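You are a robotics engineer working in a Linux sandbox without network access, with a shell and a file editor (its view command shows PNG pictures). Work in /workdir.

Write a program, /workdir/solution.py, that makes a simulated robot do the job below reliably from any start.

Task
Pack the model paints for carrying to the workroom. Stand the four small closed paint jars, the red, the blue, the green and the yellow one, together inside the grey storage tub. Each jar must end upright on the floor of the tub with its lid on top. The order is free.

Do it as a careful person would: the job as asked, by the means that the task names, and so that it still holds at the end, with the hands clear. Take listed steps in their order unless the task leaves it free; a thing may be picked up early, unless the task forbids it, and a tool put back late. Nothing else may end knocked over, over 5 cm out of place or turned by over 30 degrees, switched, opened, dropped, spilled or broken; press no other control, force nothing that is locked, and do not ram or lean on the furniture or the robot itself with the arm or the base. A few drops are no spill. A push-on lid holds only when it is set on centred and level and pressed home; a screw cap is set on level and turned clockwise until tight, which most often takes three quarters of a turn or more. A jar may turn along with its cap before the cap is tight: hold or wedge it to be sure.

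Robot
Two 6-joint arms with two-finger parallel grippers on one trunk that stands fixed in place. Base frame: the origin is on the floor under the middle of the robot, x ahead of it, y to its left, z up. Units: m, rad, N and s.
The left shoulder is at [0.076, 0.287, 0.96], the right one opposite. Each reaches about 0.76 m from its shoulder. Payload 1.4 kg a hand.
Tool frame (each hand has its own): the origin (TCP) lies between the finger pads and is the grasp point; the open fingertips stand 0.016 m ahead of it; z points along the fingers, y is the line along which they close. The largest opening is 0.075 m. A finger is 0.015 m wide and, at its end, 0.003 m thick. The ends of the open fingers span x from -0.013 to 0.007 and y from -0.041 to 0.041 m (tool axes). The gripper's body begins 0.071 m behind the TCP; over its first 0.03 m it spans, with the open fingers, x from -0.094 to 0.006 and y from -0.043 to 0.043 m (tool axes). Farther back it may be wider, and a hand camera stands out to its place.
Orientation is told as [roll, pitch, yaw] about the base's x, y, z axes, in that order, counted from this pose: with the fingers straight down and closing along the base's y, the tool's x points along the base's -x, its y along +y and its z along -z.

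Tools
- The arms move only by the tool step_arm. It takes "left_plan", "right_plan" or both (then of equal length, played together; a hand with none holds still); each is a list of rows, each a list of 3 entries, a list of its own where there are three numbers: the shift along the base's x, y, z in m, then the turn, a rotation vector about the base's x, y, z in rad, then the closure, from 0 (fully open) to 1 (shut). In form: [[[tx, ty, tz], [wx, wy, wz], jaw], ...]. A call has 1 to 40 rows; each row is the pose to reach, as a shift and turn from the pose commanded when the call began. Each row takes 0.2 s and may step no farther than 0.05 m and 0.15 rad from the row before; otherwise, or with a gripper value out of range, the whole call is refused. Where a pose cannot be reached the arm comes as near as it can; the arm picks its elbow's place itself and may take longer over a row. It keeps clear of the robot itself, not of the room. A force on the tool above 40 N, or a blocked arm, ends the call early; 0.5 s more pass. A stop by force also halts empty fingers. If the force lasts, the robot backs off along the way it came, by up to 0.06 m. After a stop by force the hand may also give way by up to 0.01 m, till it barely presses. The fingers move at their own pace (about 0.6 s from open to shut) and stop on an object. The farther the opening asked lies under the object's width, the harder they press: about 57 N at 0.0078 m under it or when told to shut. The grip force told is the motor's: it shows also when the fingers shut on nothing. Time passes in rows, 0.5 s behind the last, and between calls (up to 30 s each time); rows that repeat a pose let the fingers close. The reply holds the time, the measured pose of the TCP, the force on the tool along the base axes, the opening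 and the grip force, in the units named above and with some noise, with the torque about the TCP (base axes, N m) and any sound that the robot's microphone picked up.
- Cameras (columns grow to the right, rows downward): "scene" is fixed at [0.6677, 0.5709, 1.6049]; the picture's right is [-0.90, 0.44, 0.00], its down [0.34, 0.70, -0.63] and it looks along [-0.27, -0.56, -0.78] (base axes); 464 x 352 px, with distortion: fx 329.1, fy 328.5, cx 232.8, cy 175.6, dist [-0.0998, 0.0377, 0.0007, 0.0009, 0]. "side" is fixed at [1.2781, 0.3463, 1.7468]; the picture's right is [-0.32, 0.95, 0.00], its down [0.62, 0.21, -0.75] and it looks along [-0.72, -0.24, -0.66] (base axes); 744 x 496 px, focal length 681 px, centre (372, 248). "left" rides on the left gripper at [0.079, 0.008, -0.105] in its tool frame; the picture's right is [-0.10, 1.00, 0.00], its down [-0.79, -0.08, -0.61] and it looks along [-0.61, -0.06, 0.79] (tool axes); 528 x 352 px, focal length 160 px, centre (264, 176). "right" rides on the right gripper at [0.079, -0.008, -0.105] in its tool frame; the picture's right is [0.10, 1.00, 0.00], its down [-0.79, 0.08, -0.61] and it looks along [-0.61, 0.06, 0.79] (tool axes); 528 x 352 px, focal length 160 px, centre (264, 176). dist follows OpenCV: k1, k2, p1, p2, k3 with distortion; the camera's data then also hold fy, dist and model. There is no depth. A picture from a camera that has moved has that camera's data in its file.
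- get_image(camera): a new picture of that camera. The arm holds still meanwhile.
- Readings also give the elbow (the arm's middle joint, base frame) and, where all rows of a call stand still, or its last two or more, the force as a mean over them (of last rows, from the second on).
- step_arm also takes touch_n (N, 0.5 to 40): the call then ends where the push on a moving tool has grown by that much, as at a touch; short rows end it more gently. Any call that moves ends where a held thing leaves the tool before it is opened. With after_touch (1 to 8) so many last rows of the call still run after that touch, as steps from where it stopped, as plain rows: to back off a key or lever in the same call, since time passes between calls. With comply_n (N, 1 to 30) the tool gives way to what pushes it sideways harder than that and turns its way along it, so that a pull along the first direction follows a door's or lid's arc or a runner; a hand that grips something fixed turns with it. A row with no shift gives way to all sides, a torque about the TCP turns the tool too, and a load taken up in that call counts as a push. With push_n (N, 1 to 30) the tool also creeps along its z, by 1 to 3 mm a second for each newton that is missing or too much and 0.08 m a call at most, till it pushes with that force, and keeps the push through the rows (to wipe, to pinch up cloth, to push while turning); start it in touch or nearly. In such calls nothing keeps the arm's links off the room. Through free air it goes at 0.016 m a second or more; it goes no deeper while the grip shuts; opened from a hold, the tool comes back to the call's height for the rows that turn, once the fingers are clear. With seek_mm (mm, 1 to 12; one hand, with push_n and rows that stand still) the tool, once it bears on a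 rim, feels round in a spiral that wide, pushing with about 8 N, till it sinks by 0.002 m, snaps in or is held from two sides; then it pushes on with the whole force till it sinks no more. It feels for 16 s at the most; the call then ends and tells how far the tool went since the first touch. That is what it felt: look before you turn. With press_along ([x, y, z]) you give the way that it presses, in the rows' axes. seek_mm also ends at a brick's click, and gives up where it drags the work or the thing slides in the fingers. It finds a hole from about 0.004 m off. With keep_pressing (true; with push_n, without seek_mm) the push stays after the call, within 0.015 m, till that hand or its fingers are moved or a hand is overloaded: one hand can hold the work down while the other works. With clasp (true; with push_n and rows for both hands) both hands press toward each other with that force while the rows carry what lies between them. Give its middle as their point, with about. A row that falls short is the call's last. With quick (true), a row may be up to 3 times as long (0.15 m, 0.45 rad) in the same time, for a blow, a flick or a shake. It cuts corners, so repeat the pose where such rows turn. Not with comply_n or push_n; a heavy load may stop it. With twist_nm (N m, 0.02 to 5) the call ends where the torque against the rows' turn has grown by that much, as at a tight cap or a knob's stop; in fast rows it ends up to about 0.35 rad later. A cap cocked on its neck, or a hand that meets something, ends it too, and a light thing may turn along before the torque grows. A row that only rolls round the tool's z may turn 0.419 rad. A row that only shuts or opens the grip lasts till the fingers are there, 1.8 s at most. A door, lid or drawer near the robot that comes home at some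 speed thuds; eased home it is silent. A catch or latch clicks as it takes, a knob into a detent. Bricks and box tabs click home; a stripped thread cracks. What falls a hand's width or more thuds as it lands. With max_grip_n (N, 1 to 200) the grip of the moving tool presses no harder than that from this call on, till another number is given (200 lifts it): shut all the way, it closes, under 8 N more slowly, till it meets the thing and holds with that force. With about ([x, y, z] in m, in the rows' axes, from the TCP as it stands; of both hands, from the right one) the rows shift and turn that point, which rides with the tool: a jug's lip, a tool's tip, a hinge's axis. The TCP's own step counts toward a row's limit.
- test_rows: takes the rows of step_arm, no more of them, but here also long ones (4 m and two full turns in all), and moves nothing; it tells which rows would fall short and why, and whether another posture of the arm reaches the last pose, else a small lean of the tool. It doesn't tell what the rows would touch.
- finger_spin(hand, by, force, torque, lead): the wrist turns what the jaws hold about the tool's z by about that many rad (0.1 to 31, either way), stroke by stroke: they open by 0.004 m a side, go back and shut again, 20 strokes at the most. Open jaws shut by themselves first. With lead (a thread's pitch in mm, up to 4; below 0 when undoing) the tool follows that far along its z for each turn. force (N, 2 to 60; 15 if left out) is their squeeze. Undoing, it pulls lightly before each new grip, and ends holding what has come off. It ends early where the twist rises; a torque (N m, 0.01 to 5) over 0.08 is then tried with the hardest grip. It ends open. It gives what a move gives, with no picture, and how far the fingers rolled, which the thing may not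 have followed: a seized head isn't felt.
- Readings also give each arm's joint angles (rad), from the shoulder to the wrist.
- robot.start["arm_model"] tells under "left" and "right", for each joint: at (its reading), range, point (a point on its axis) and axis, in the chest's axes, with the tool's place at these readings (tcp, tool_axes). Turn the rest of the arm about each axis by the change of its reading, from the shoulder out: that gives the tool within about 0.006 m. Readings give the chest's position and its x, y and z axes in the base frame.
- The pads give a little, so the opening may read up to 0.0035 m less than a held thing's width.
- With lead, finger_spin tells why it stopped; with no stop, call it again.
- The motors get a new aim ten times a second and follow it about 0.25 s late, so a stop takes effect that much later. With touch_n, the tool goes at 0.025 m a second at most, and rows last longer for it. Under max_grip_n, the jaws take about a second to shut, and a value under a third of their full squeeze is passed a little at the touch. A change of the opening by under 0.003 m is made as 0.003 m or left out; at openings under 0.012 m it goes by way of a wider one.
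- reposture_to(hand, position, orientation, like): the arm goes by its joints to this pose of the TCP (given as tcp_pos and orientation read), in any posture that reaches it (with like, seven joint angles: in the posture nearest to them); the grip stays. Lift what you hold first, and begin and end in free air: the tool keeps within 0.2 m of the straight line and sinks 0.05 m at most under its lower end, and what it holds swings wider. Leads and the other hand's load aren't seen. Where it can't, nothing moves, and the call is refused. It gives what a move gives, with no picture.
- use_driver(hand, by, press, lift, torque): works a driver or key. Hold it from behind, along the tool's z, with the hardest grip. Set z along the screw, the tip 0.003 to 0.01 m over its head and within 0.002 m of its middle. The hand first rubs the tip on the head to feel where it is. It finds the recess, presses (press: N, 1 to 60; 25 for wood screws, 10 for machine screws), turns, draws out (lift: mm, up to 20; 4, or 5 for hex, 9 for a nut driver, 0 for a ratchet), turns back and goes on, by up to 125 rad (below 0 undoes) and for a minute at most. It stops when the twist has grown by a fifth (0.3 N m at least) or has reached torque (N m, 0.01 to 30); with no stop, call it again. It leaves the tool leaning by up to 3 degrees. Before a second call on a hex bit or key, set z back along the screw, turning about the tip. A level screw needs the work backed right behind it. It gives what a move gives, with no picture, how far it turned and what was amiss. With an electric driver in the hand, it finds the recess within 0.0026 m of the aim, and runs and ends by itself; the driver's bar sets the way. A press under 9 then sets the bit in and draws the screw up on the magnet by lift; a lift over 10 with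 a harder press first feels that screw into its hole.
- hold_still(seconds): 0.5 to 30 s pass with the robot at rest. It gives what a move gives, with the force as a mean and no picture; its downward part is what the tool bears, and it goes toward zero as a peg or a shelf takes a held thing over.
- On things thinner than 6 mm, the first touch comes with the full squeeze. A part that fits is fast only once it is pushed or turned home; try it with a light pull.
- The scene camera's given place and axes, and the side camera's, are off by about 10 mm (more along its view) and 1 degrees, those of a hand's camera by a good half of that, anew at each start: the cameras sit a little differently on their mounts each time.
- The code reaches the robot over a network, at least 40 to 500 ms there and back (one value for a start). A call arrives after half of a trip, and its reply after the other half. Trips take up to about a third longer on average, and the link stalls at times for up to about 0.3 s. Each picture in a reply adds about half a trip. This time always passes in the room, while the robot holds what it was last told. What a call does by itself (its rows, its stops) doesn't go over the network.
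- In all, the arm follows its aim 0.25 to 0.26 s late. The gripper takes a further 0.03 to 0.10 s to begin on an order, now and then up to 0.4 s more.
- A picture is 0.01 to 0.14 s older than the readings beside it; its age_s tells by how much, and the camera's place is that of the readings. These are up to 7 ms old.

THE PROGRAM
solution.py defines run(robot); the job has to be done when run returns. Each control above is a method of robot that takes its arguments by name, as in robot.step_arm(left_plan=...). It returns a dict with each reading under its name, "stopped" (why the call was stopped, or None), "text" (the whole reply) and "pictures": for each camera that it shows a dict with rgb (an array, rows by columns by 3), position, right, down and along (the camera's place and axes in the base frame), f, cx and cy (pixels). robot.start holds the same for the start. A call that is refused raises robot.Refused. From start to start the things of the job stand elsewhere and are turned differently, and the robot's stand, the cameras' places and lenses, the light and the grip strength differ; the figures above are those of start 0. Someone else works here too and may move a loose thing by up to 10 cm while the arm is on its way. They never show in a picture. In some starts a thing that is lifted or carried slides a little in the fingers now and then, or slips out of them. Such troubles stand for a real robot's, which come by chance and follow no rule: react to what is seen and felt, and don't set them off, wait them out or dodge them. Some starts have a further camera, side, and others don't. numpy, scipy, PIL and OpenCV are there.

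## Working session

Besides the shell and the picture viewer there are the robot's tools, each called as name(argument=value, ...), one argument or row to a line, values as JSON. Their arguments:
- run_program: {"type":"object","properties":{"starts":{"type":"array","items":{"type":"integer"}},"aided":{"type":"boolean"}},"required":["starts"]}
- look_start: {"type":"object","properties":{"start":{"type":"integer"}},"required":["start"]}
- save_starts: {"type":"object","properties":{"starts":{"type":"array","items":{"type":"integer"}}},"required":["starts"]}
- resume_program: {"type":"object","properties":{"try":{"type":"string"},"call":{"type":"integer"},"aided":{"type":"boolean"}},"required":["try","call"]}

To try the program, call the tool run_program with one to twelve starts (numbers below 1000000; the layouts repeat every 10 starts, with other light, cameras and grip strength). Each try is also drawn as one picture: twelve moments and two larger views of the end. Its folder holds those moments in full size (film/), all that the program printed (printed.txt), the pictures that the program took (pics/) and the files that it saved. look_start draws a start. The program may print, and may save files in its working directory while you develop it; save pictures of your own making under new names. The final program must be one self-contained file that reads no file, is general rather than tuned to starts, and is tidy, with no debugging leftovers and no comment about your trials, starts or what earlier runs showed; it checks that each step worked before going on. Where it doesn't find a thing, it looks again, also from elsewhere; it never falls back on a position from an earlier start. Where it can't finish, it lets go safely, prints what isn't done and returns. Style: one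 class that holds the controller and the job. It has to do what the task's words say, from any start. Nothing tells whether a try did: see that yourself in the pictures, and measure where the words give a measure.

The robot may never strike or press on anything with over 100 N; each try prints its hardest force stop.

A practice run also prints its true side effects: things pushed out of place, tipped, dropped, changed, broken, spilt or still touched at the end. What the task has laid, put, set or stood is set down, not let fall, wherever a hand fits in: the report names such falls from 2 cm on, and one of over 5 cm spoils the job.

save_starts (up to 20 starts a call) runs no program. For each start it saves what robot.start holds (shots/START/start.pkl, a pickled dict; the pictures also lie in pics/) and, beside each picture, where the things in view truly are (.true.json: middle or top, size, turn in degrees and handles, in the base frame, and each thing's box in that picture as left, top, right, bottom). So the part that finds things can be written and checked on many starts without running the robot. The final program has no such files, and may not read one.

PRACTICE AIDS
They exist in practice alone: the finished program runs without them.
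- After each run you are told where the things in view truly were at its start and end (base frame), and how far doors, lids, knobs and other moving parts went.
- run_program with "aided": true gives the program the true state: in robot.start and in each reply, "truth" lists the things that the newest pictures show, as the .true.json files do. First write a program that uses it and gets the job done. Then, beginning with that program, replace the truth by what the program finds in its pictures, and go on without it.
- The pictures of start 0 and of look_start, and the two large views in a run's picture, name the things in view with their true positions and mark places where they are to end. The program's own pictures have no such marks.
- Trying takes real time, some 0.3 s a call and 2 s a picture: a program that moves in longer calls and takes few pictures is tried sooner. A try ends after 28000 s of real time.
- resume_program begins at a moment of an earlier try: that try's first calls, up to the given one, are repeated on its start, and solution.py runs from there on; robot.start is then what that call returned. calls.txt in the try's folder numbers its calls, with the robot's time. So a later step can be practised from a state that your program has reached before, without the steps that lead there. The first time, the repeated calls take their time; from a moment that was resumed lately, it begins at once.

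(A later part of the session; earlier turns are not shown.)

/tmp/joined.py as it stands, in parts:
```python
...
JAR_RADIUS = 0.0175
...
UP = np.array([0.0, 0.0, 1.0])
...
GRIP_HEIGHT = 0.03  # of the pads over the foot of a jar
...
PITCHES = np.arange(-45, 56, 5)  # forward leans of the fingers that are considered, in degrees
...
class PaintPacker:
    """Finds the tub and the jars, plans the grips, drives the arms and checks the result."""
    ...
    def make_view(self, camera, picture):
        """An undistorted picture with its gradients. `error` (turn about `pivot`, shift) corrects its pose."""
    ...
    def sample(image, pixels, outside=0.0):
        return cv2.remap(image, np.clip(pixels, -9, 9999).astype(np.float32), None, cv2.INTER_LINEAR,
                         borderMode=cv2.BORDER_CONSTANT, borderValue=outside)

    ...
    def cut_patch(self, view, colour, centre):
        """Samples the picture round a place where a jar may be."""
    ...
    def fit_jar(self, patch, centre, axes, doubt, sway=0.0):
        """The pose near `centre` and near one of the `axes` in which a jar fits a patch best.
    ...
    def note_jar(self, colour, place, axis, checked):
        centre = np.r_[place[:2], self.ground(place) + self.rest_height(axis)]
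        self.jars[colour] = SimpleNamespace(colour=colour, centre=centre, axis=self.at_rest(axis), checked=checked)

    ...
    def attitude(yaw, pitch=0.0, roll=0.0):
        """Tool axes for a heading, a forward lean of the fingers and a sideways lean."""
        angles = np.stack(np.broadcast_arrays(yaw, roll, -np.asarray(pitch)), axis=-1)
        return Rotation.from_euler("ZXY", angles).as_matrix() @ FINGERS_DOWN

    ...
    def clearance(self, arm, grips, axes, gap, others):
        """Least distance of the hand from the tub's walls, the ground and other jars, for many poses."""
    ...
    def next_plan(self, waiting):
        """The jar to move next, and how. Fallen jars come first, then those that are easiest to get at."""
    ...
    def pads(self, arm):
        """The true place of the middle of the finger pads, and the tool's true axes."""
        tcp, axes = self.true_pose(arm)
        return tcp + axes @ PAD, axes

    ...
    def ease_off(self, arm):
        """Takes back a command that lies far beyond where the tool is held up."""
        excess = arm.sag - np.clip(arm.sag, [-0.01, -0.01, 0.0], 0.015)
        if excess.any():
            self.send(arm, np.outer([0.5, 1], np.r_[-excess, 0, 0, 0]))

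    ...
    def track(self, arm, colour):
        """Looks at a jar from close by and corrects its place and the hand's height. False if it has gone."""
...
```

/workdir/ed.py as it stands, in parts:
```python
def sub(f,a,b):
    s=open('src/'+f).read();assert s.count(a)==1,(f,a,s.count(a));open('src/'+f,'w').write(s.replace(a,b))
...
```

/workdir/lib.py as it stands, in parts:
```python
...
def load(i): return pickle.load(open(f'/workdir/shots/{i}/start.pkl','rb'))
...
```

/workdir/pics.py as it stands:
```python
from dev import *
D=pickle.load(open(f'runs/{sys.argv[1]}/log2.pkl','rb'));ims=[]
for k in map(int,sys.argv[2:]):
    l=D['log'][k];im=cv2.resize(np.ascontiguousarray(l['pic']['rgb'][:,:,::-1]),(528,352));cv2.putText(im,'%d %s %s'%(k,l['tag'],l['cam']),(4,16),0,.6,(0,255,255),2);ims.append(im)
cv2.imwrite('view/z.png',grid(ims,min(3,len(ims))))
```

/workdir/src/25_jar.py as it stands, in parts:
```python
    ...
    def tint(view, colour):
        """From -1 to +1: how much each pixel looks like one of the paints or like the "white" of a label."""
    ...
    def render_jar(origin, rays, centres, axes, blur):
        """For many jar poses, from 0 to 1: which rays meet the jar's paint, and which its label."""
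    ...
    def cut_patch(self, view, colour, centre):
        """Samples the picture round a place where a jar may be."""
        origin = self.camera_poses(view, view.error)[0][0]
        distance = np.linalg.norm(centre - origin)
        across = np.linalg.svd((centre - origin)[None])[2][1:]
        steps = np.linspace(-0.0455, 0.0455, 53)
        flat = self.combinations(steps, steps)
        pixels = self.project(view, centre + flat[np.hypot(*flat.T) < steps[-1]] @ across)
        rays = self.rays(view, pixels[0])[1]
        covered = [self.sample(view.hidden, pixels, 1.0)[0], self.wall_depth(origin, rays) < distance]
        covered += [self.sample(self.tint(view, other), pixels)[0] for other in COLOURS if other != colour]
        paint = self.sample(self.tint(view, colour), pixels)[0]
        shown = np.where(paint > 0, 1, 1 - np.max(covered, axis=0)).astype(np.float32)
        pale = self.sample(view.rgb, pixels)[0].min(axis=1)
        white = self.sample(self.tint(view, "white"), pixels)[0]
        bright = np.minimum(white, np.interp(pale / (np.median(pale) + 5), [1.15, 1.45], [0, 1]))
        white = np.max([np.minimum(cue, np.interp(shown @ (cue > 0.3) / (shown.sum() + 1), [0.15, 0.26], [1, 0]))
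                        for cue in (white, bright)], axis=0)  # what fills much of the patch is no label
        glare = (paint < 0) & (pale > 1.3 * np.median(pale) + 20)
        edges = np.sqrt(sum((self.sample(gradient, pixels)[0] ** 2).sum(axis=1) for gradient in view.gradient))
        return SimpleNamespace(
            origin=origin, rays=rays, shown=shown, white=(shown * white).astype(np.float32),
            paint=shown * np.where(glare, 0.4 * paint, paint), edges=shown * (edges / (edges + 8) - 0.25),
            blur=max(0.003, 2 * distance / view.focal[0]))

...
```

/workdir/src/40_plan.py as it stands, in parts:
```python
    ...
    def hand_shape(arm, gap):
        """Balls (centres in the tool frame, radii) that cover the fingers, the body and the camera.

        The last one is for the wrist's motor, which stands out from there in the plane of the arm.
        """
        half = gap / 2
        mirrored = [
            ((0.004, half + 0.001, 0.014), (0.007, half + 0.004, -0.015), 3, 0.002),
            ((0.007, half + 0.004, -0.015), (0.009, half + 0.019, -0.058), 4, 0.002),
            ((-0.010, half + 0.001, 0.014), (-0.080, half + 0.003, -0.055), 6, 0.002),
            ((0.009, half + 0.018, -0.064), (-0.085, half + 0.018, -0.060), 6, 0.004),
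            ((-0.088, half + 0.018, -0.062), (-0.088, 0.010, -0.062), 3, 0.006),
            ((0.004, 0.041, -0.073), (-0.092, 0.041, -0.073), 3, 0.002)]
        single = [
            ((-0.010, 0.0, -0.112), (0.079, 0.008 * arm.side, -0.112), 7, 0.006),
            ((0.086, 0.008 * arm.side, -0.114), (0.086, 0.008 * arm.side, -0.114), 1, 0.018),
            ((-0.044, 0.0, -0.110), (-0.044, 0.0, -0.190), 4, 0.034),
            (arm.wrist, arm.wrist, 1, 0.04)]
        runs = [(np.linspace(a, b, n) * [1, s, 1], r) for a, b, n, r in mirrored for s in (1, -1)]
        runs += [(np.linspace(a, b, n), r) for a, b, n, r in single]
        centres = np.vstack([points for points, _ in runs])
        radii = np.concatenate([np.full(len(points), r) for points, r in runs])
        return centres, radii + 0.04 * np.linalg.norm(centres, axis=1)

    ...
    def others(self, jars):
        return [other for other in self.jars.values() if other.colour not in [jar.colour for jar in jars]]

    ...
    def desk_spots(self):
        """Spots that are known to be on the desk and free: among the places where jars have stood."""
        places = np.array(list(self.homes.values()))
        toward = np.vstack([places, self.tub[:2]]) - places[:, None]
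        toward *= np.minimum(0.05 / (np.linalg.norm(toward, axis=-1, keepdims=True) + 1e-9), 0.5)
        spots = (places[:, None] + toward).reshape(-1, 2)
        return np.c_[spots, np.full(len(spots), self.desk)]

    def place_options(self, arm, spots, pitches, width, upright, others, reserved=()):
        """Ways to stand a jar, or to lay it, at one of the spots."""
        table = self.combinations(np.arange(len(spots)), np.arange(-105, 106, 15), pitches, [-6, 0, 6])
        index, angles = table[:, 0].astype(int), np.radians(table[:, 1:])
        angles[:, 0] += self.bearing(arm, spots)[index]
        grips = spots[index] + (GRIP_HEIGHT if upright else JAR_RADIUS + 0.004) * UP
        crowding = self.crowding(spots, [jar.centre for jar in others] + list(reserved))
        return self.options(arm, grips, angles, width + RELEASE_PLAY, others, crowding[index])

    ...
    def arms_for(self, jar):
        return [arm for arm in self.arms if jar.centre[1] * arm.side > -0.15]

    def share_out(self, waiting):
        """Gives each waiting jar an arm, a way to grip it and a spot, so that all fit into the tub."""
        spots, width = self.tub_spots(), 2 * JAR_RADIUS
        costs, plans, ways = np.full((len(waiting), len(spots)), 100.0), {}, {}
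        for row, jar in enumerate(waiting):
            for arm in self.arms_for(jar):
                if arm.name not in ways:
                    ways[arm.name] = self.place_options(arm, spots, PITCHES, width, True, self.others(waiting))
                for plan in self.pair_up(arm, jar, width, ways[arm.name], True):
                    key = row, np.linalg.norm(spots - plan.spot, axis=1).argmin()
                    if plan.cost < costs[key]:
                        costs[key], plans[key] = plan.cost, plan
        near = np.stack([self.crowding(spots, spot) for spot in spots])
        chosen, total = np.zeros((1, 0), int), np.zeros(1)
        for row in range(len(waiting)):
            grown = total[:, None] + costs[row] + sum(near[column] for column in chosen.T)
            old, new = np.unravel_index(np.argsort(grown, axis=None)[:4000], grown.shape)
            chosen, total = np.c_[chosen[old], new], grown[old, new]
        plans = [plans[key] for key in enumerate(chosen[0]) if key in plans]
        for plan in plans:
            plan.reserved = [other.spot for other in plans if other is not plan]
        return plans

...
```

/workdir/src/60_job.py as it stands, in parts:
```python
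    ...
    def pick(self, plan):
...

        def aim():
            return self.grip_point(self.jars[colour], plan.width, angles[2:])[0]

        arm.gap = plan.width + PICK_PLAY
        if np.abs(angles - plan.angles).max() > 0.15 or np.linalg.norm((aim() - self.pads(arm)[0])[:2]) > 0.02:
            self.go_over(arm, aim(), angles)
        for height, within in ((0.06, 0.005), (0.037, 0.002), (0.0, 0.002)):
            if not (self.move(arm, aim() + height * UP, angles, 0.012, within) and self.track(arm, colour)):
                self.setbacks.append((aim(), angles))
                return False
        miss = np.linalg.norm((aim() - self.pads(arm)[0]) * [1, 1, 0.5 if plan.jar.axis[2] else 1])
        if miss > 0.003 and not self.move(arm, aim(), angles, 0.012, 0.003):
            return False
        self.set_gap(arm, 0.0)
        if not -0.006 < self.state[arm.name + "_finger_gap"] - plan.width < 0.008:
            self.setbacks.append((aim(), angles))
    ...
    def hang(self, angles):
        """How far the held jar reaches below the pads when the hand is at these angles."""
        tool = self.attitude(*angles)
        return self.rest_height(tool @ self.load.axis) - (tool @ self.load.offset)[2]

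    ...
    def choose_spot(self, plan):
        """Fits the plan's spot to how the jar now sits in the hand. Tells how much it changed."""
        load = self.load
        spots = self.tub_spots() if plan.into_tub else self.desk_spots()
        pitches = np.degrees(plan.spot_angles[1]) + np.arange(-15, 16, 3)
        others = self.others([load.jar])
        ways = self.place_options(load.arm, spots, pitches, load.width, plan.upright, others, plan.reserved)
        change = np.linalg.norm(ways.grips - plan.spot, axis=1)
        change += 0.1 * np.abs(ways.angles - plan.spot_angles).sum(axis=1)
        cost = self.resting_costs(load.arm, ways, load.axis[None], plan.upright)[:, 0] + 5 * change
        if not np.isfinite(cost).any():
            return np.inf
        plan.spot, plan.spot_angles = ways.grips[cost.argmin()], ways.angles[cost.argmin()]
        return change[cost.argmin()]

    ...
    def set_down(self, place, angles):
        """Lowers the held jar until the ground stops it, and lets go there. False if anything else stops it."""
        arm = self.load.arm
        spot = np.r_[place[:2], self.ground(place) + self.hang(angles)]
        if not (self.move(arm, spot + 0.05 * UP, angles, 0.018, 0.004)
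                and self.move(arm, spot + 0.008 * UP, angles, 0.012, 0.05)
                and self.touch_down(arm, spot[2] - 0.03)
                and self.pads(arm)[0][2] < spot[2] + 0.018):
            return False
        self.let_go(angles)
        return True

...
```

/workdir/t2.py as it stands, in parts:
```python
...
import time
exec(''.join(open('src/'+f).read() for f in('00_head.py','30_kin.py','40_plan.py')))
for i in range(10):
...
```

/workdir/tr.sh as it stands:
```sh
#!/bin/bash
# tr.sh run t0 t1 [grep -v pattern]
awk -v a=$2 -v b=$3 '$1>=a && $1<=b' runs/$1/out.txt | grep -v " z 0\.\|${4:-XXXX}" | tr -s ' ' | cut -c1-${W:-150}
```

```bash
cd /workdir && cp -r src src_v5 && cat ed.py && cat > p6.py <<'EOF'
from ed import *
sub('40_plan.py','''        """Balls (centres in the tool frame, radii) that cover the fingers, the body and the camera.
''','''        """Balls (centres in the tool frame, radii) that cover the fingers, their way, the body and the camera.
''')
sub('40_plan.py','''        single = [
''','''        single = [
            ((-0.024, 0.0, 0.0), (-0.080, 0.0, -0.055), 5, 0.002),
''')
sub('40_plan.py','''    def place_options(self, arm, spots, pitches, width, upright, others, reserved=()):
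        """Ways to stand a jar, or to lay it, at one of the spots."""''','''    def place_options(self, arm, spots, pitches, width, height, others, reserved=()):
        """Ways to set a jar down at one of the spots, with the pads at this height over it."""''')
sub('40_plan.py','(GRIP_HEIGHT if upright else JAR_RADIUS + 0.004) * UP','height * UP')
sub('40_plan.py','''                    ways[arm.name] = self.place_options(arm, spots, PITCHES, width, True, self.others(waiting))''','''                    ways[arm.name] = self.place_options(arm, spots, PITCHES, width, GRIP_HEIGHT, self.others(waiting))''')
sub('40_plan.py','''            for arm in self.arms_for(jar):
                ways = self.place_options(arm, self.desk_spots(), PITCHES, width, upright, self.others([jar]))''','''            height = GRIP_HEIGHT if upright else JAR_RADIUS + 0.004
            for arm in self.arms_for(jar):
                ways = self.place_options(arm, self.desk_spots(), PITCHES, width, height, self.others([jar]))''')
sub('60_job.py','''        others = self.others([load.jar])
        ways = self.place_options(load.arm, spots, pitches, load.width, plan.upright, others, plan.reserved)
        change = np.linalg.norm(ways.grips - plan.spot, axis=1)''','''        others, height = self.others([load.jar]), min(self.hang(plan.spot_angles) + 0.002, GRIP_HEIGHT)
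        ways = self.place_options(load.arm, spots, pitches, load.width, height, others, plan.reserved)
        change = np.linalg.norm((ways.grips - plan.spot)[:, :2], axis=1)''')
sub('60_job.py','''                and self.pads(arm)[0][2] < spot[2] + 0.018):
            return False''','''                and self.pads(arm)[0][2] < spot[2] + 0.018):
            self.ease_off(arm)
            return False''')
sub('25_jar.py','''        paint = self.sample(self.tint(view, colour), pixels)[0]
''','''        covered += [sum(self.render_jar(origin, rays, jar.centre[None], jar.axis[None], 0.003))[0]
                    for jar in self.jars.values() if jar.colour != colour
                    and np.linalg.norm(jar.centre - origin) < min(distance - JAR_RADIUS, 0.15)]
        paint = self.sample(self.tint(view, colour), pixels)[0]
''')
EOF
python3 p6.py; cat dev.py | head -40; cat e35.py; cat e33.py
```

```text
def sub(f,a,b):
    s=open('src/'+f).read();assert s.count(a)==1,(f,a,s.count(a));open('src/'+f,'w').write(s.replace(a,b))
def between(f,a,b,new):
    s=open('src/'+f).read();i=s.index(a);j=s.index(b,i) if b else len(s);open('src/'+f,'w').write(s[:i]+new+s[j:])
from lib import *
import glob,os,time,sys
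cv2.setNumThreads(1)
_src=''.join(open(f).read() for f in sorted(glob.glob('/workdir/src/*.py')))
open('/tmp/joined.py','w').write(_src); exec(compile(_src,'/tmp/joined.py','exec'))
def blank(state):
    c=PaintPacker(SimpleNamespace(start=state));c.desk=.756;return c
def blank_old(state):
    c=PaintPacker.__new__(PaintPacker);c.state=state;c.arms=[c.build_arm(h) for h in ARMS];c.camera_errors={};c.random=np.random.default_rng(0);c.jars={};c.desk=.756;c.tub=None
    return c
def tub_of(T):
    for t in T:
        if t['name']=='tub': return np.r_[t['top'][:2],np.radians(t['yaw'])]
def jars_of(T): return dict(zip(COLOURS,[t for t in T if t['name']=='paint pot']))
def true_error(c,view,T):
    H,W=view.rgb.shape[:2]
    T=[t for t in T if 'box' in t and 'size' in t and 'centre' in t and t.get('tilt',9)==0 and t['box'][0]>0 and t['box'][1]>0 and t['box'][2]<W and t['box'][3]<H and t['name'] not in('desk lamp',)]
    def res(x):
        r=[x[:3]/.1,x[3:]/.01]
        for th in T:
            uv=c.project(view,corners(th),x)[0]+.5;b=np.r_[uv.min(0),uv.max(0)]-th['box']
            r.append(b if th['name']=='storage tub' else np.r_[b[0]+b[2],b[1]+b[3]]/2)
        return np.concatenate(r)
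    o=least_squares(res,np.zeros(6),loss='soft_l1',x_scale=.01);return o.x,len(T),np.abs(o.fun[6:]).mean() if T else 9
def draw_tub(c,v,im,pose,err,col):
    R=Rot.from_euler('z',pose[2]).as_matrix();s=np.array([[1,-1,0],[1,1,0],[-1,1,0],[-1,-1,0]])*[.15,.11,0];e=np.roll(s,-1,0)
    P=np.vstack([c.along_segments(a,b,n)[0] for a,b,n in((s,e,12),(s+.11*UP,e+.11*UP,30),(s,s+.11*UP,8))])@R.T+pose[[0,1,3]]
    for u,w in c.project(v,P,err)[0]:
        if 0<u<im.shape[1] and 0<w<im.shape[0]: cv2.circle(im,(int(round(u)),int(round(w))),1,col,-1)
def records(f,kinds):
    L=pickle.load(open(f,'rb'));cal=pickle.load(open(f.replace('log','cal'),'rb'));c=blank(load(cal['n']))
    for a,m in zip(c.arms,cal['mount']):a.mount=m
    for (tag,cam,o,st),(e,q,n) in zip(L,cal['E2']):
        if tag.split(':')[0] not in kinds: continue
        c.state=st;v=c.make_view(cam,o['pictures'][cam]);v.error=e;v.q=q;v.n=n;c.tub=tub_of(o['truth']);c.n=cal['n']
        yield c,tag,v,jars_of(o['truth'])
LOGS=sorted(glob.glob('/workdir/runs/00[34]_*/log.pkl'))
def jar_tile(c,v,j,text='',size=160):
    u=c.project(v,j.centre[None])[0,0];o=c.camera_poses(v,v.error);r=max(10,.045*v.focal[0]/((j.centre-o[0][0])@o[1][0,:,2]))
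    g=np.stack(np.meshgrid(np.linspace(-r,r,size),np.linspace(-r,r,size)),-1)+u
from dev import *
from multiprocessing import Pool
def go(f):
    D=pickle.load(open(f,'rb'));c=PaintPacker(SimpleNamespace(start=D['start']));out=[]
    for a,m in zip(c.arms,D['mount']): a.mount=m
    L=open(f.replace('log2.pkl','out.txt')).read().split('\n');cols={};k=None
    for l in L:
        w=l.split()
        if len(w)>2 and w[1]=='pic': k=int(w[2])
        if len(w)>3 and w[1]=='track': cols[k]=w[3]
    for k,col in cols.items():
        l=D['log'][k];c.state=l['state'];c.tub,c.desk=l.get('tub',D['tub']),l.get('desk',D['desk']);v=c.make_view(l['cam'],l['pic']);v.error=l['error']
        if 'jars' not in l: continue
        ce,ax=l['jars'][col];p=c.cut_patch(v,col,ce);fit=c.fit_jar(p,ce,ax,np.array([.008,.008,.002]),0 if ax[2] else .08)
        paint,label=(x[0] for x in c.render_jar(p.origin,p.rays,fit.centre[None],fit.axis[None],.007))
        px=c.project(v,p.origin+p.rays*.2);hsv=cv2.cvtColor(c.sample(cv2.GaussianBlur(v.rgb.astype(np.float32)/255,(0,0),.6),px),cv2.COLOR_RGB2HSV)[0];hsv[:,0]=(hsv[:,0]+60)%360-60
        ok=p.shown>.9
        out.append((f.split('/')[1],k,col,fit.match,fit.shown,hsv[ok&(paint>.99)],hsv[ok&(paint+label<.01)][::3],hsv[ok&(label>.99)],fit.centre))
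    return out
with Pool(2) as p:R=sum(p.map(go,[f for f in sorted(glob.glob('runs/*/log2.pkl')) if f>'runs/007'],1),[])
pickle.dump(R,open('/tmp/%s.pkl'%sys.argv[1],'wb'))
for col in COLOURS:
    m=np.array([r[3] for r in R if r[2]==col and r[4]>.3 and r[3]>.02]);print(col,len(m),np.percentile(m,[0,1,5,20,50]).round(2))
print([(r[0],r[1],r[2][0],round(float(r[3]),2)) for r in R if r[4]>.3 and .02<r[3]<.68 and not(r[0]=='014_start5544' and r[1]>85)])
# planner dry run with a fallen jar
from dev import *
from multiprocessing import Pool
import resource
mode=sys.argv[1];GRIP_HEIGHT=float(os.environ.get('GH',GRIP_HEIGHT));import dev;dev.GRIP_HEIGHT=GRIP_HEIGHT
def go(n):
    rng=np.random.default_rng(n);c=PaintPacker(SimpleNamespace(start=load(n%10)));T=pickle.load(open('/tmp/lay.pkl','rb'))[n%10]
    c.desk=.756;c.tub=tub_of(T)
    for col,t in jars_of(T).items(): c.note_jar(col,np.array(t['centre']),UP,True);c.homes[col]=np.array(t['centre'][:2])
    col=list(COLOURS)[rng.integers(4)];h=rng.uniform(0,7);ax={'desk':np.array([np.cos(h),np.sin(h),0]),'tub':np.array([np.cos(h),np.sin(h),0]),'lid':-UP,'move':UP}[mode]
    while 1:
        a=rng.uniform(0,7);p=c.jars[col].centre+rng.uniform(.02,.25)*np.array([np.cos(a),np.sin(a),0]) if mode!='tub' else np.r_[c.tub[:2]+rng.uniform(-.15,.15,2),0]
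        d=c.outside_tub(np.array([p+.02*ax,p-.02*ax]))
        if (d.max()<-.021 if mode=='tub' else .0175<d.min()<.03) and p[0]>.36 and min(np.linalg.norm((p-j.centre)[:2]) for j in c.others([c.jars[col]]))>.05: break
    c.note_jar(col,p,ax,True);out='%d %s %s h%d d%s:'%(n,col[0],p[:2].round(2),np.degrees(c.wrap(h)),(d*1000).round());t=time.time();mx=0;k=0
    for it in range(9):
        W=[j for j in c.jars.values() if not c.packed(j)]
        if not W: break
        pl=c.next_plan(W)
        if pl is None: break
        held=c.as_held(pl.jar.axis@c.attitude(*pl.angles),pl.width);mx=max(mx,pl.cost);k+=1
        if pl.jar.colour==col or pl.cost>8: out+=' %s%s%s%s(%d>%d c%.0f)'%(pl.jar.colour[0],'T' if c.outside_tub(pl.spot)<0 else 'D','' if pl.upright else '_','E' if pl.width>.04 else '',np.degrees(pl.angles[1]).round(),np.degrees(pl.spot_angles[1]).round(),pl.cost)
        c.detours_made[pl.jar.colour]+=c.outside_tub(pl.spot)>0;c.note_jar(pl.jar.colour,pl.spot,c.attitude(*pl.spot_angles)@held,True)
    return out+(' FAIL' if W else ''),time.time()-t,resource.getrusage(0).ru_maxrss//1000,mx,k,bool(W)
if not os.path.exists('/tmp/lay.pkl'):
    lay={}
    for f in LOGS: lay[int(f.split('start')[1].split('/')[0])%10]=pickle.load(open(f,'rb'))[0][2]['truth']
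    pickle.dump(lay,open('/tmp/lay.pkl','wb'));sys.exit()
with Pool(2) as p:R=p.map(go,range(int(sys.argv[2])),1)
print('\n'.join(r[0] for r in R if r[5] or r[3]>float(sys.argv[3])));print('time',np.mean([r[1]/r[4] for r in R]),'MB',max(r[2] for r in R),'fails',sum(r[5] for r in R))
print([round(r[3],1) for r in R],[r[4] for r in R])
```

```bash
cd /workdir && cat > e40.py <<'EOF'
from dev import *
np.set_printoptions(precision=3,suppress=True)
D=pickle.load(open('runs/015_start109/log2.pkl','rb'));c=PaintPacker(SimpleNamespace(start=D['start']))
for a,m in zip(c.arms,D['mount']): a.mount=m
def setup(k):
    l=D['log'][k];c.state=l['state'];c.tub,c.desk=l['tub'],l['desk'];v=c.make_view(l['cam'],l['pic']);v.error=l['error']
    if v.arm: v.arm.error=l['error']
    for col,(ce,ax) in l['jars'].items(): c.note_jar(col,ce,ax,True)
    return v
for k in (61,62,63,66,67,68):
    v=setup(k);c.look=lambda n:v;j=c.jars['blue']
    fit=c.fit_jar(c.cut_patch(v,'blue',j.centre),j.centre,j.axis,np.array([.008,.008,.0003]),.08)
    print(k,c.track(v.arm,'blue'),j.centre,c.jars['blue'].centre,fit.shown,fit.match,fit.centre)
v=setup(48)
for z in (.788,.779):print(c.clearance(v.arm,np.array([[.531,-.101,z]]),c.attitude(2.232,-.75,0)[None],.054,[c.jars['green']]))
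setup(42);p=c.next_plan([c.jars['red'],c.jars['blue']]);print(p.jar.colour,p.spot,np.degrees(p.angles),np.degrees(p.spot_angles),p.cost)
EOF
python3 e40.py; for m in move desk tub; do python3 e33.py $m 10 25; done
```

```text
61 True [ 0.546 -0.302  0.771] [ 0.545 -0.301  0.771] 0.99526 0.8923576495393152 [ 0.545 -0.301  0.771]
62 True [ 0.545 -0.301  0.771] [ 0.545 -0.3    0.771] 0.9469651 0.8695955047188078 [ 0.545 -0.299  0.771]
63 True [ 0.545 -0.299  0.771] [ 0.545 -0.292  0.771] 0.5535029 0.6757133204429063 [ 0.545 -0.292  0.771]
66 True [ 0.542 -0.301  0.771] [ 0.543 -0.299  0.771] 0.9947579 0.8892260417145724 [ 0.543 -0.299  0.771]
67 True [ 0.543 -0.299  0.771] [ 0.544 -0.296  0.771] 0.9341435 0.8450666668569067 [ 0.544 -0.295  0.771]
68 True [ 0.544 -0.293  0.771] [ 0.544 -0.293  0.771] 0.15521318 0.2060015191652606 [ 0.536 -0.287  0.771]
[-0.019]
[-0.012]
red [0.44  0.07  0.788] [ 6.233 40.    -5.   ] [-60.785 -40.      0.   ] 17.729981815076133

time 2.390826630592346 MB 141 fails 0
[np.float64(7.5), np.float64(5.3), np.float64(8.1), np.float64(6.9), np.float64(14.5), np.float64(3.8), np.float64(4.0), np.float64(5.0), np.float64(7.6), np.float64(6.1)] [4, 4, 4, 4, 4, 4, 4, 4, 4, 4]
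4 g [0.71 0.18] h-154 d[22. 57.]: gD_E(55>5 c58) gD(45>-35 c20) gT(40>45 c5)
6 b [ 0.62 -0.08] h137 d[27. 56.]: bD_E(55>0 c65) bD(45>-35 c16) bT(-5>-5 c2)
time 3.113055016199748 MB 141 fails 0
[np.float64(9.8), np.float64(18.5), np.float64(9.9), np.float64(8.2), np.float64(58.3), np.float64(19.2), np.float64(64.6), np.float64(14.6), np.float64(22.0), np.float64(17.8)] [4, 5, 4, 4, 6, 5, 6, 5, 5, 6]
4 g [0.56 0.09] h-154 d[-71. -55.]: gD_E(5>5 c25) gD(45>-35 c20) gT(40>45 c5)
time 2.7587327301502227 MB 142 fails 0
[np.float64(16.1), np.float64(21.0), np.float64(16.6), np.float64(6.9), np.float64(25.1), np.float64(23.8), np.float64(6.4), np.float64(13.1), np.float64(15.4), np.float64(17.8)] [6, 6, 5, 4, 6, 5, 4, 5, 5, 6]
```

```bash
cd /workdir && cat e25.py | head -30; python3 e25.py 2>&1 | tail -22 | cut -c1-220
```

```text
# planner dry run with a fallen jar
from dev import *
from multiprocessing import Pool
import resource
mode=sys.argv[1];GRIP_HEIGHT=float(os.environ.get('GH',GRIP_HEIGHT));import dev;dev.GRIP_HEIGHT=GRIP_HEIGHT
def go(n):
    rng=np.random.default_rng(n);c=PaintPacker(SimpleNamespace(start=load(n%10)));T=pickle.load(open('/tmp/lay.pkl','rb'))[n%10]
    c.desk=.756;c.tub=tub_of(T)
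    for col,t in jars_of(T).items(): c.note_jar(col,np.array(t['centre']),UP,True);c.homes[col]=np.array(t['centre'][:2])
    col=list(COLOURS)[rng.integers(4)];h=rng.uniform(0,7);ax={'desk':np.array([np.cos(h),np.sin(h),0]),'tub':np.array([np.cos(h),np.sin(h),0]),'lid':-UP,'move':UP}[mode]
    while 1:
        a=rng.uniform(0,7);p=c.jars[col].centre+rng.uniform(.04,.1 if mode=='move' else .06)*np.array([np.cos(a),np.sin(a),0]) if mode!='tub' else np.r_[c.tub[:2]+rng.uniform(-.15,.15,2),0]
        d=c.outside_tub(np.array([p+.02*ax,p-.02*ax]))
        if (d.max()<-.021 if mode=='tub' else d.min()>(.028 if mode=='move' else .018)) and p[0]>.36 and min(np.linalg.norm((p-j.centre)[:2]) for j in c.others([c.jars[col]]))>.05: break
    c.note_jar(col,p,ax,True);out='%d %s %s h%d:'%(n,col[0],p[:2].round(2),np.degrees(c.wrap(h)));t=time.time();mx=0;k=0
    for it in range(9):
        W=[j for j in c.jars.values() if not c.packed(j)]
        if not W: break
        pl=c.next_plan(W)
        if pl is None: break
        held=c.as_held(pl.jar.axis@c.attitude(*pl.angles),pl.width);mx=max(mx,pl.cost);k+=1
        if pl.jar.colour==col or pl.cost>8: out+=' %s%s%s%s(%d>%d c%.0f)'%(pl.jar.colour[0],'T' if c.outside_tub(pl.spot)<0 else 'D','' if pl.upright else '_','E' if pl.width>.04 else '',np.degrees(pl.angles[1]).round(),np.degrees(pl.spot_angles[1]).round(),pl.cost)
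        c.detours_made[pl.jar.colour]+=c.outside_tub(pl.spot)>0;c.note_jar(pl.jar.colour,pl.spot,c.attitude(*pl.spot_angles)@held,True)
    return out+(' FAIL' if W else ''),time.time()-t,resource.getrusage(0).ru_maxrss//1000,mx,k,bool(W)
if not os.path.exists('/tmp/lay.pkl'):
    lay={}
    for f in LOGS: lay[int(f.split('start')[1].split('/')[0])%10]=pickle.load(open(f,'rb'))[0][2]['truth']
    pickle.dump(lay,open('/tmp/lay.pkl','wb'));sys.exit()
with Pool(2) as p:R=p.map(go,range(int(sys.argv[2])),1)
print('\n'.join(r[0] for r in R if r[5] or r[3]>float(sys.argv[3])));print('time',np.mean([r[1]/r[4] for r in R]),'MB',max(r[2] for r in R),'fails',sum(r[5] for r in R))
Traceback (most recent call last):
  File "/workdir/e25.py", line 5, in <module>
    mode=sys.argv[1];GRIP_HEIGHT=float(os.environ.get('GH',GRIP_HEIGHT));import dev;dev.GRIP_HEIGHT=GRIP_HEIGHT
         ~~~~~~~~^^^
IndexError: list index out of range
```

```bash
cd /workdir && python3 e25.py desk 20 25 | sed 's/np.float64//g'; cat src/*.py trace.py > solution.py; awk 'length>120{print FILENAME": "FNR}' src/*.py; python3 -m pyflakes /tmp/joined.py 2>&1 | head
```

```text
time 2.0845405147473017 MB 142 fails 0
[(6.9), (16.2), (7.1), (7.0), (9.2), (14.7), (6.2), (12.5), (6.7), (17.7), (6.9), (8.3), (15.8), (7.9), (9.3), (14.7), (6.2), (13.3), (19.2), (14.2)] [4, 6, 4, 4, 4, 5, 4, 5, 4, 6, 4, 4, 5, 4, 4, 5, 4, 4, 6, 5]
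python3.13: No module named pyflakes
```

run_program(
  starts=[109,120,121,123,125,127,129,139],
)

```text
start 109: the program ran to its end; ended at 192 s after 139 calls; force stops 0; side effects: none; picture: runs/016_start109/film.png
truly, at the start (base frame, m): paint pot middle [0.511, -0.373, 0.78], turned -3.0 degrees; tub top [0.508, -0.034, 0.76], turned 93.0 degrees; paint pot middle [0.543, -0.261, 0.78], turned -152.0 degrees; paint pot middle [0.572, 0.242, 0.78], turned 66.0 degrees; paint pot middle [0.418, 0.175, 0.78], turned -31.0 degrees; storage tub middle [0.508, -0.034, 0.811], turned 93.0 degrees
truly, at the end (base frame, m): paint pot middle [0.499, -0.139, 0.784], turned 161.0 degrees; tub top [0.508, -0.034, 0.76], turned 93.0 degrees; paint pot middle [0.498, -0.034, 0.784], turned 134.0 degrees; paint pot middle [0.55, -0.093, 0.784], turned 35.0 degrees; paint pot middle [0.505, 0.069, 0.784], turned -172.0 degrees; storage tub middle [0.508, -0.034, 0.811], turned 93.0 degrees
truly, parts that move: desk lamp switch turns from 0 (shut) to 40 (open) degrees: -0 at the start, -0 to -0 on the way, -0 at the end; desk lamp arm turns from -15 (shut) to 35 (open) degrees: 0.1 at the start, 0.1 to 0.1 on the way, 0.1 at the end; calculator plus key slides from 0 (shut) to 2 (open) mm: -0 at the start, -0 to -0 on the way, -0 at the end; calculator equals key slides from 0 (shut) to 2 (open) mm: -0 at the start, -0 to -0 on the way, -0 at the end; calculator minus key slides from 0 (shut) to 2 (open) mm: -0 at the start, -0 to -0 on the way, -0 at the end; calculator point key slides from 0 (shut) to 2 (open) mm: -0 at the start, -0 to -0 on the way, -0 at the end; calculator three key slides from 0 (shut) to 2 (open) mm: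 -0 at the start, -0 to -0 on the way, -0 at the end; calculator zero key slides from 0 (shut) to 2 (open) mm: -0 at the start, -0 to -0 on the way, -0 at the end
Done: all four jars stand upright in the tub.
t=191 239MB

start 120: the program ran to its end; ended at 265 s after 157 calls; force stops 0; side effects: none; picture: runs/016_start120/film.png
truly, at the start (base frame, m): paint pot middle [0.403, -0.238, 0.78], turned -171.0 degrees; tub top [0.497, 0.007, 0.76], turned -11.0 degrees; paint pot middle [0.527, -0.233, 0.78], turned 68.0 degrees; paint pot middle [0.455, 0.176, 0.78], turned -91.0 degrees; paint pot middle [0.465, 0.38, 0.78], turned 46.0 degrees; storage tub middle [0.497, 0.007, 0.811], turned -11.0 degrees
truly, at the end (base frame, m): paint pot middle [0.513, -0.012, 0.784], turned -180.0 degrees; tub top [0.497, 0.007, 0.76], turned -11.0 degrees; paint pot middle [0.433, -0.044, 0.784], turned 178.0 degrees; paint pot middle [0.477, 0.078, 0.784], turned 103.0 degrees; paint pot middle [0.395, 0.044, 0.784], turned 75.0 degrees; storage tub middle [0.497, 0.007, 0.811], turned -11.0 degrees; computer power button middle [0.692, -0.575, 0.891], slid to -0.0 (shut 0.0, open 0.002)
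truly, parts that move: computer power button slides from 0 (shut) to 2 (open) mm: -0 at the start, -0 to -0 on the way, -0 at the end; calculator zero key slides from 0 (shut) to 2 (open) mm: -0 at the start, -0 to -0 on the way, -0 at the end; calculator point key slides from 0 (shut) to 2 (open) mm: -0 at the start, -0 to -0 on the way, -0 at the end; calculator one key slides from 0 (shut) to 2 (open) mm: -0 at the start, -0 to -0 on the way, -0 at the end; desk lamp switch turns from 0 (shut) to 40 (open) degrees: -0 at the start, -0 to -0 on the way, -0 at the end; calculator plus key slides from 0 (shut) to 2 (open) mm: -0 at the start, -0 to -0 on the way, -0 at the end; calculator equals key slides from 0 (shut) to 2 (open) mm: -0 at the start, -0 to -0 on the way, -0 at the end; calculator minus key slides from 0 (shut) to 2 (open) mm: -0 at the start, -0 to -0 on the way, -0 at the end
Done: all four jars stand upright in the tub.
t=262 241MB track@31 pick@31

start 121: the program ran to its end; ended at 196 s after 143 calls; force stops 0; side effects: none; picture: runs/016_start121/film.png
truly, at the start (base frame, m): paint pot middle [0.521, -0.285, 0.78], turned 73.0 degrees; tub top [0.426, -0.022, 0.76], turned -10.0 degrees; paint pot middle [0.419, -0.286, 0.78], turned 122.0 degrees; paint pot middle [0.55, 0.305, 0.78], turned 57.0 degrees; paint pot middle [0.379, 0.28, 0.78], turned -86.0 degrees; storage tub middle [0.426, -0.022, 0.811], turned -10.0 degrees
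truly, at the end (base frame, m): paint pot middle [0.489, -0.1, 0.784], turned -169.0 degrees; tub top [0.426, -0.022, 0.76], turned -10.0 degrees; paint pot middle [0.352, -0.058, 0.784], turned 171.0 degrees; paint pot middle [0.425, -0.006, 0.784], turned 32.0 degrees; paint pot middle [0.331, 0.024, 0.784], turned -97.0 degrees; storage tub middle [0.426, -0.022, 0.811], turned -10.0 degrees; desk lamp middle [0.655, -0.4, 1.041], turned 90.0 degrees; usb stick middle [0.64, -0.21, 0.76], turned 160.0 degrees; desk lamp switch middle [0.692, -0.37, 0.783], turned to -0.0 degrees (shut 0.0, open 40.0); model lorry middle [0.67, 0.25, 0.776], turned 110.0 degrees
truly, parts that move: desk lamp switch turns from 0 (shut) to 40 (open) degrees: -0 at the start, -0 to -0 on the way, -0 at the end; desk lamp arm turns from -15 (shut) to 35 (open) degrees: 0.1 at the start, 0.1 to 0.1 on the way, 0.1 at the end; calculator plus key slides from 0 (shut) to 2 (open) mm: -0 at the start, -0 to -0 on the way, -0 at the end; calculator equals key slides from 0 (shut) to 2 (open) mm: -0 at the start, -0 to -0 on the way, -0 at the end; calculator minus key slides from 0 (shut) to 2 (open) mm: -0 at the start, -0 to -0 on the way, -0 at the end; calculator zero key slides from 0 (shut) to 2 (open) mm: -0 at the start, -0 to -0 on the way, -0 at the end; calculator point key slides from 0 (shut) to 2 (open) mm: -0 at the start, -0 to -0 on the way, -0 at the end; calculator one key slides from 0 (shut) to 2 (open) mm: -0 at the start, -0 to -0 on the way, -0 at the end
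Done: all four jars stand upright in the tub.
t=195 245MB !!short@66

start 123: the program ran to its end; ended at 225 s after 143 calls; force stops 0; side effects: none; picture: runs/016_start123/film.png
truly, at the start (base frame, m): paint pot middle [0.483, -0.383, 0.78], turned -32.0 degrees; tub top [0.514, -0.084, 0.76], turned -95.0 degrees; paint pot middle [0.461, -0.283, 0.78], turned -177.0 degrees; paint pot middle [0.558, 0.17, 0.78], turned 75.0 degrees; paint pot middle [0.369, 0.315, 0.78], turned -86.0 degrees; storage tub middle [0.514, -0.084, 0.811], turned -95.0 degrees
truly, at the end (base frame, m): paint pot middle [0.476, -0.15, 0.784], turned 28.0 degrees; tub top [0.514, -0.084, 0.76], turned -95.0 degrees; paint pot middle [0.452, -0.056, 0.784], turned -113.0 degrees; paint pot middle [0.547, -0.099, 0.784], turned 26.0 degrees; paint pot middle [0.494, 0.023, 0.784], turned -176.0 degrees; storage tub middle [0.514, -0.084, 0.811], turned -95.0 degrees
truly, parts that move: desk lamp switch turns from 0 (shut) to 40 (open) degrees: -0 at the start, -0 to -0 on the way, -0 at the end; computer power button slides from 0 (shut) to 2 (open) mm: -0 at the start, -0 to -0 on the way, -0 at the end; calculator plus key slides from 0 (shut) to 2 (open) mm: -0 at the start, -0 to -0 on the way, -0 at the end; calculator equals key slides from 0 (shut) to 2 (open) mm: -0 at the start, -0 to -0 on the way, -0 at the end; calculator minus key slides from 0 (shut) to 2 (open) mm: -0 at the start, -0 to -0 on the way, -0 at the end; desk lamp arm turns from -15 (shut) to 35 (open) degrees: 0.1 at the start, 0.1 to 0.1 on the way, 0.1 at the end; calculator point key slides from 0 (shut) to 2 (open) mm: -0 at the start, -0 to -0 on the way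, -0 at the end; calculator three key slides from 0 (shut) to 2 (open) mm: -0 at the start, -0 to -0 on the way, -0 at the end
Done: all four jars stand upright in the tub.
t=223 236MB

start 125: the program ran to its end; ended at 235 s after 155 calls; force stops 0; side effects: none; picture: runs/016_start125/film.png
truly, at the start (base frame, m): paint pot middle [0.449, -0.231, 0.78], turned 85.0 degrees; tub top [0.472, -0.003, 0.76], turned -5.0 degrees; paint pot middle [0.595, -0.254, 0.78], turned -142.0 degrees; paint pot middle [0.515, 0.362, 0.78], turned -157.0 degrees; paint pot middle [0.537, 0.217, 0.78], turned 92.0 degrees; storage tub middle [0.472, -0.003, 0.811], turned -5.0 degrees
truly, at the end (base frame, m): paint pot middle [0.47, -0.069, 0.784], turned -180.0 degrees; tub top [0.472, -0.003, 0.76], turned -5.0 degrees; paint pot middle [0.393, 0.046, 0.784], turned -176.0 degrees; paint pot middle [0.366, -0.027, 0.784], turned 143.0 degrees; paint pot middle [0.497, 0.008, 0.784], turned 77.0 degrees; storage tub middle [0.472, -0.003, 0.811], turned -5.0 degrees
truly, parts that move: desk lamp arm turns from -15 (shut) to 35 (open) degrees: 0.1 at the start, 0.1 to 0.1 on the way, 0.1 at the end; calculator plus key slides from 0 (shut) to 2 (open) mm: -0 at the start, -0 to -0 on the way, -0 at the end; calculator minus key slides from 0 (shut) to 2 (open) mm: -0 at the start, -0 to -0 on the way, -0 at the end; calculator equals key slides from 0 (shut) to 2 (open) mm: -0 at the start, -0 to -0 on the way, -0 at the end; desk lamp switch turns from 0 (shut) to 40 (open) degrees: -0 at the start, -0 to -0 on the way, -0 at the end; calculator point key slides from 0 (shut) to 2 (open) mm: -0 at the start, -0 to -0 on the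 way, -0 at the end; calculator zero key slides from 0 (shut) to 2 (open) mm: -0 at the start, -0 to -0 on the way, -0 at the end; calculator three key slides from 0 (shut) to 2 (open) mm: -0 at the start, -0 to -0 on the way, -0 at the end
Done: all four jars stand upright in the tub.
t=234 242MB !!slip@41

start 127: the program ran to its end; ended at 274 s after 159 calls; force stops 0; side effects: none; picture: runs/016_start127/film.png
truly, at the start (base frame, m): paint pot middle [0.559, -0.297, 0.78], turned 78.0 degrees; tub top [0.429, 0.026, 0.76], turned -89.0 degrees; paint pot middle [0.513, -0.195, 0.78], turned -142.0 degrees; paint pot middle [0.562, 0.227, 0.78], turned -147.0 degrees; paint pot middle [0.499, 0.351, 0.78], turned 172.0 degrees; storage tub middle [0.429, 0.026, 0.811], turned -89.0 degrees; desk lamp middle [0.655, -0.45, 1.041], turned 90.0 degrees; model lorry middle [0.67, 0.2, 0.776], turned 110.0 degrees
truly, at the end (base frame, m): paint pot middle [0.368, -0.044, 0.784], turned 178.0 degrees; tub top [0.429, 0.026, 0.76], turned -89.0 degrees; paint pot middle [0.45, -0.077, 0.784], turned -9.0 degrees; paint pot middle [0.359, 0.097, 0.784], turned 111.0 degrees; paint pot middle [0.449, 0.023, 0.784], turned 71.0 degrees; desk lamp middle [0.655, -0.45, 1.041], turned 90.0 degrees; storage tub middle [0.429, 0.026, 0.811], turned -89.0 degrees; usb stick middle [0.64, -0.26, 0.76], turned 160.0 degrees; desk lamp switch middle [0.692, -0.42, 0.783], turned to -0.0 degrees (shut 0.0, open 40.0); model lorry middle [0.67, 0.2, 0.776], turned 110.0 degrees; desk lamp arm middle [0.646, -0.134, 1.292], turned to 0.1 degrees (shut -15.0, open 35.0)
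truly, parts that move: desk lamp switch turns from 0 (shut) to 40 (open) degrees: -0 at the start, -0 to -0 on the way, -0 at the end; desk lamp arm turns from -15 (shut) to 35 (open) degrees: 0.1 at the start, 0.1 to 0.1 on the way, 0.1 at the end; calculator zero key slides from 0 (shut) to 2 (open) mm: -0 at the start, -0 to -0 on the way, -0 at the end; calculator point key slides from 0 (shut) to 2 (open) mm: -0 at the start, -0 to -0 on the way, -0 at the end; calculator one key slides from 0 (shut) to 2 (open) mm: -0 at the start, -0 to -0 on the way, -0 at the end; calculator equals key slides from 0 (shut) to 2 (open) mm: -0 at the start, -0 to -0 on the way, -0 at the end; calculator two key slides from 0 (shut) to 2 (open) mm: -0 at the start, -0 to -0 on the way, -0 at the end; calculator four key slides from 0 (shut) to 2 (open) mm: -0 at the start, -0 to -0 on the way, -0 at the end
Done: all four jars stand upright in the tub.
t=271 240MB

start 129: the program ran to its end; ended at 247 s after 153 calls; force stops 0; side effects: none; picture: runs/016_start129/film.png
truly, at the start (base frame, m): paint pot middle [0.511, -0.373, 0.78], turned -3.0 degrees; tub top [0.508, -0.034, 0.76], turned 93.0 degrees; paint pot middle [0.543, -0.261, 0.78], turned -152.0 degrees; paint pot middle [0.572, 0.242, 0.78], turned 66.0 degrees; paint pot middle [0.418, 0.175, 0.78], turned -31.0 degrees; storage tub middle [0.508, -0.034, 0.811], turned 93.0 degrees
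truly, at the end (base frame, m): paint pot middle [0.501, -0.134, 0.784], turned 165.0 degrees; tub top [0.508, -0.034, 0.76], turned 93.0 degrees; paint pot middle [0.448, -0.052, 0.784], turned -111.0 degrees; paint pot middle [0.473, 0.07, 0.784], turned -106.0 degrees; paint pot middle [0.56, 0.037, 0.784], turned 141.0 degrees; storage tub middle [0.508, -0.034, 0.811], turned 93.0 degrees
truly, parts that move: desk lamp switch turns from 0 (shut) to 40 (open) degrees: -0 at the start, -0 to -0 on the way, -0 at the end; computer power button slides from 0 (shut) to 2 (open) mm: -0 at the start, -0 to -0 on the way, -0 at the end; desk lamp arm turns from -15 (shut) to 35 (open) degrees: 0.1 at the start, 0.1 to 0.1 on the way, 0.1 at the end; calculator plus key slides from 0 (shut) to 2 (open) mm: -0 at the start, -0 to -0 on the way, -0 at the end; calculator equals key slides from 0 (shut) to 2 (open) mm: -0 at the start, -0 to -0 on the way, -0 at the end; calculator minus key slides from 0 (shut) to 2 (open) mm: -0 at the start, -0 to -0 on the way, -0 at the end; calculator point key slides from 0 (shut) to 2 (open) mm: -0 at the start, -0 to -0 on the way, -0 at the end; calculator three key slides from 0 (shut) to 2 (open) mm: -0 at the start, -0 to -0 on the way, -0 at the end
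Done: all four jars stand upright in the tub.
t=244 238MB

start 139: the program ran to its end; ended at 283 s after 161 calls; force stops 0; side effects: none; picture: runs/016_start139/film.png
truly, at the start (base frame, m): paint pot middle [0.511, -0.373, 0.78], turned -3.0 degrees; tub top [0.508, -0.034, 0.76], turned 93.0 degrees; paint pot middle [0.543, -0.261, 0.78], turned -152.0 degrees; paint pot middle [0.572, 0.242, 0.78], turned 66.0 degrees; paint pot middle [0.418, 0.175, 0.78], turned -31.0 degrees; storage tub middle [0.508, -0.034, 0.811], turned 93.0 degrees
truly, at the end (base frame, m): paint pot middle [0.503, -0.136, 0.784], turned 171.0 degrees; tub top [0.508, -0.034, 0.76], turned 93.0 degrees; paint pot middle [0.498, -0.029, 0.784], turned 138.0 degrees; paint pot middle [0.469, 0.068, 0.784], turned -106.0 degrees; paint pot middle [0.556, 0.052, 0.784], turned 141.0 degrees; storage tub middle [0.508, -0.034, 0.811], turned 93.0 degrees
truly, parts that move: desk lamp switch turns from 0 (shut) to 40 (open) degrees: -0 at the start, -0 to -0 on the way, -0 at the end; desk lamp arm turns from -15 (shut) to 35 (open) degrees: 0.1 at the start, 0.1 to 0.1 on the way, 0.1 at the end; calculator plus key slides from 0 (shut) to 2 (open) mm: -0 at the start, -0 to -0 on the way, -0 at the end; calculator equals key slides from 0 (shut) to 2 (open) mm: -0 at the start, -0 to -0 on the way, -0 at the end; calculator minus key slides from 0 (shut) to 2 (open) mm: -0 at the start, -0 to -0 on the way, -0 at the end; calculator point key slides from 0 (shut) to 2 (open) mm: -0 at the start, -0 to -0 on the way, -0 at the end; calculator three key slides from 0 (shut) to 2 (open) mm: -0 at the start, -0 to -0 on the way, -0 at the end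; calculator zero key slides from 0 (shut) to 2 (open) mm: -0 at the start, -0 to -0 on the way, -0 at the end
Done: all four jars stand upright in the tub.
t=279 238MB
```

```bash
cd /workdir && W=170 ./tr.sh 016_start120 5 45 'anchor\|set_gap' | tail -32; python3 pics.py 016_start120 6 7 8
```

```text
 5.2 pic 5 side
 5.2 find_tub [scene right left side] => True [0.497 0.009 2.949] 0.7548342724586089
 5.2 locate red [scene right left side] => True [ 0.405 -0.235 0.779] [[0.0, 0.0, 1.0], False]
 5.2 locate blue [scene right left side] => True [ 0.525 -0.229 0.779] [[0.0, 0.0, 1.0], False]
 5.2 locate green [scene right left side] => True [0.455 0.178 0.779] [[0.0, 0.0, 1.0], False]
 5.2 locate yellow [scene right left side] => True [0.466 0.385 0.779] [[0.0, 0.0, 1.0], False]
 5.2 /look_around => None
 5.2 next_plan [red blue green yellow] => <yellow left [0.466 0.385 0.779] [ 12. -10. 0.]->[0.493 0.077 0.789] [-102. -10. 0.] c0.8>
 5.2 approach <yellow left [0.466 0.385 0.779] [ 12. -10. 0.]->[0.493 0.077 0.789] [-102. -10. 0.] c0.8>
 27.3 move left [0.466 0.385 0.93 ] [ 0.206 -0.175 0. ] => True n2 miss [ 0.8 -0.1 -0.6] F[-11.4, -3.3, -2.9] gap 0.0612
 27.3 pic 6 left
 27.3 locate yellow [left] => True [0.462 0.381 0.779] [[0.0, 0.0, 1.0], True]
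 27.3 /approach => True
 27.3 pick <yellow left [0.466 0.385 0.779] [ 12. -10. 0.]->[0.493 0.077 0.789] [-102. -10. 0.] c0.8>
 31.5 move left [0.462 0.381 0.845] [ 0.198 -0.175 0. ] 0.012 0.005 => True n1 miss [-0.1 3.4 0.6] F[-12.1, -1.2, 0.0] gap 0.0612
 31.5 pic 7 left
 31.5 fit_jar => [0.457 0.382 0.745] ax[0. 0. 1.] m0.00 s1.00 l-0.43
 31.5 fit_jar => [0.482 0.315 0.779] ax[0. 0. 1.] m0.00 s0.76 l-0.08
 31.5 track left yellow => False [-1.1 0.1 0.7] [-4. -3. 1.]
 31.5 /pick => False
 35.3 move left [0.462 0.384 0.93 ] [ 0.214 -0.175 0.004] => True n2 miss [-0.8 -1.2 2. ] F[10.3, 1.8, 1.8] gap 0.0612
 35.3 pic 8 left
 35.3 locate yellow [left] => True [0.523 0.324 0.779] [[0.0, 0.0, 1.0], True]
 35.3 next_plan [red blue green yellow] => <red right [ 0.405 -0.235 0.779] [11. 15. 0.]->[ 0.511 -0.01 0.789] [ 3. 15. 0.] c0.8>
 35.3 approach <red right [ 0.405 -0.235 0.779] [11. 15. 0.]->[ 0.511 -0.01 0.789] [ 3. 15. 0.] c0.8>
 40.8 move left [0.35 0.34 0.95] [0. 0.35 0. ] => True n1 miss [0.7 1. 4.2] F[5.2, 2.6, 2.0] gap 0.0612
 42.2 move left [0.35 0.34 1.04] [0. 0.35 0. ] => True n1 miss [-1.1 0.1 0.1] F[-4.5, -1.0, -3.7] gap 0.0749
 44.3 move right [ 0.405 -0.235 0.93 ] [0.188 0.262 0. ] => True n1 miss [-0.3 -0.5 3.1] F[-2.3, -0.9, 0.3] gap 0.0616
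 44.3 pic 9 right
 44.3 locate red [right] => True [ 0.404 -0.235 0.779] [[0.0, 0.0, 1.0], True]
 44.3 /approach => True
 44.3 pick <red right [ 0.405 -0.235 0.779] [11. 15. 0.]->[ 0.511 -0.01 0.789] [ 3. 15. 0.] c0.8>
```

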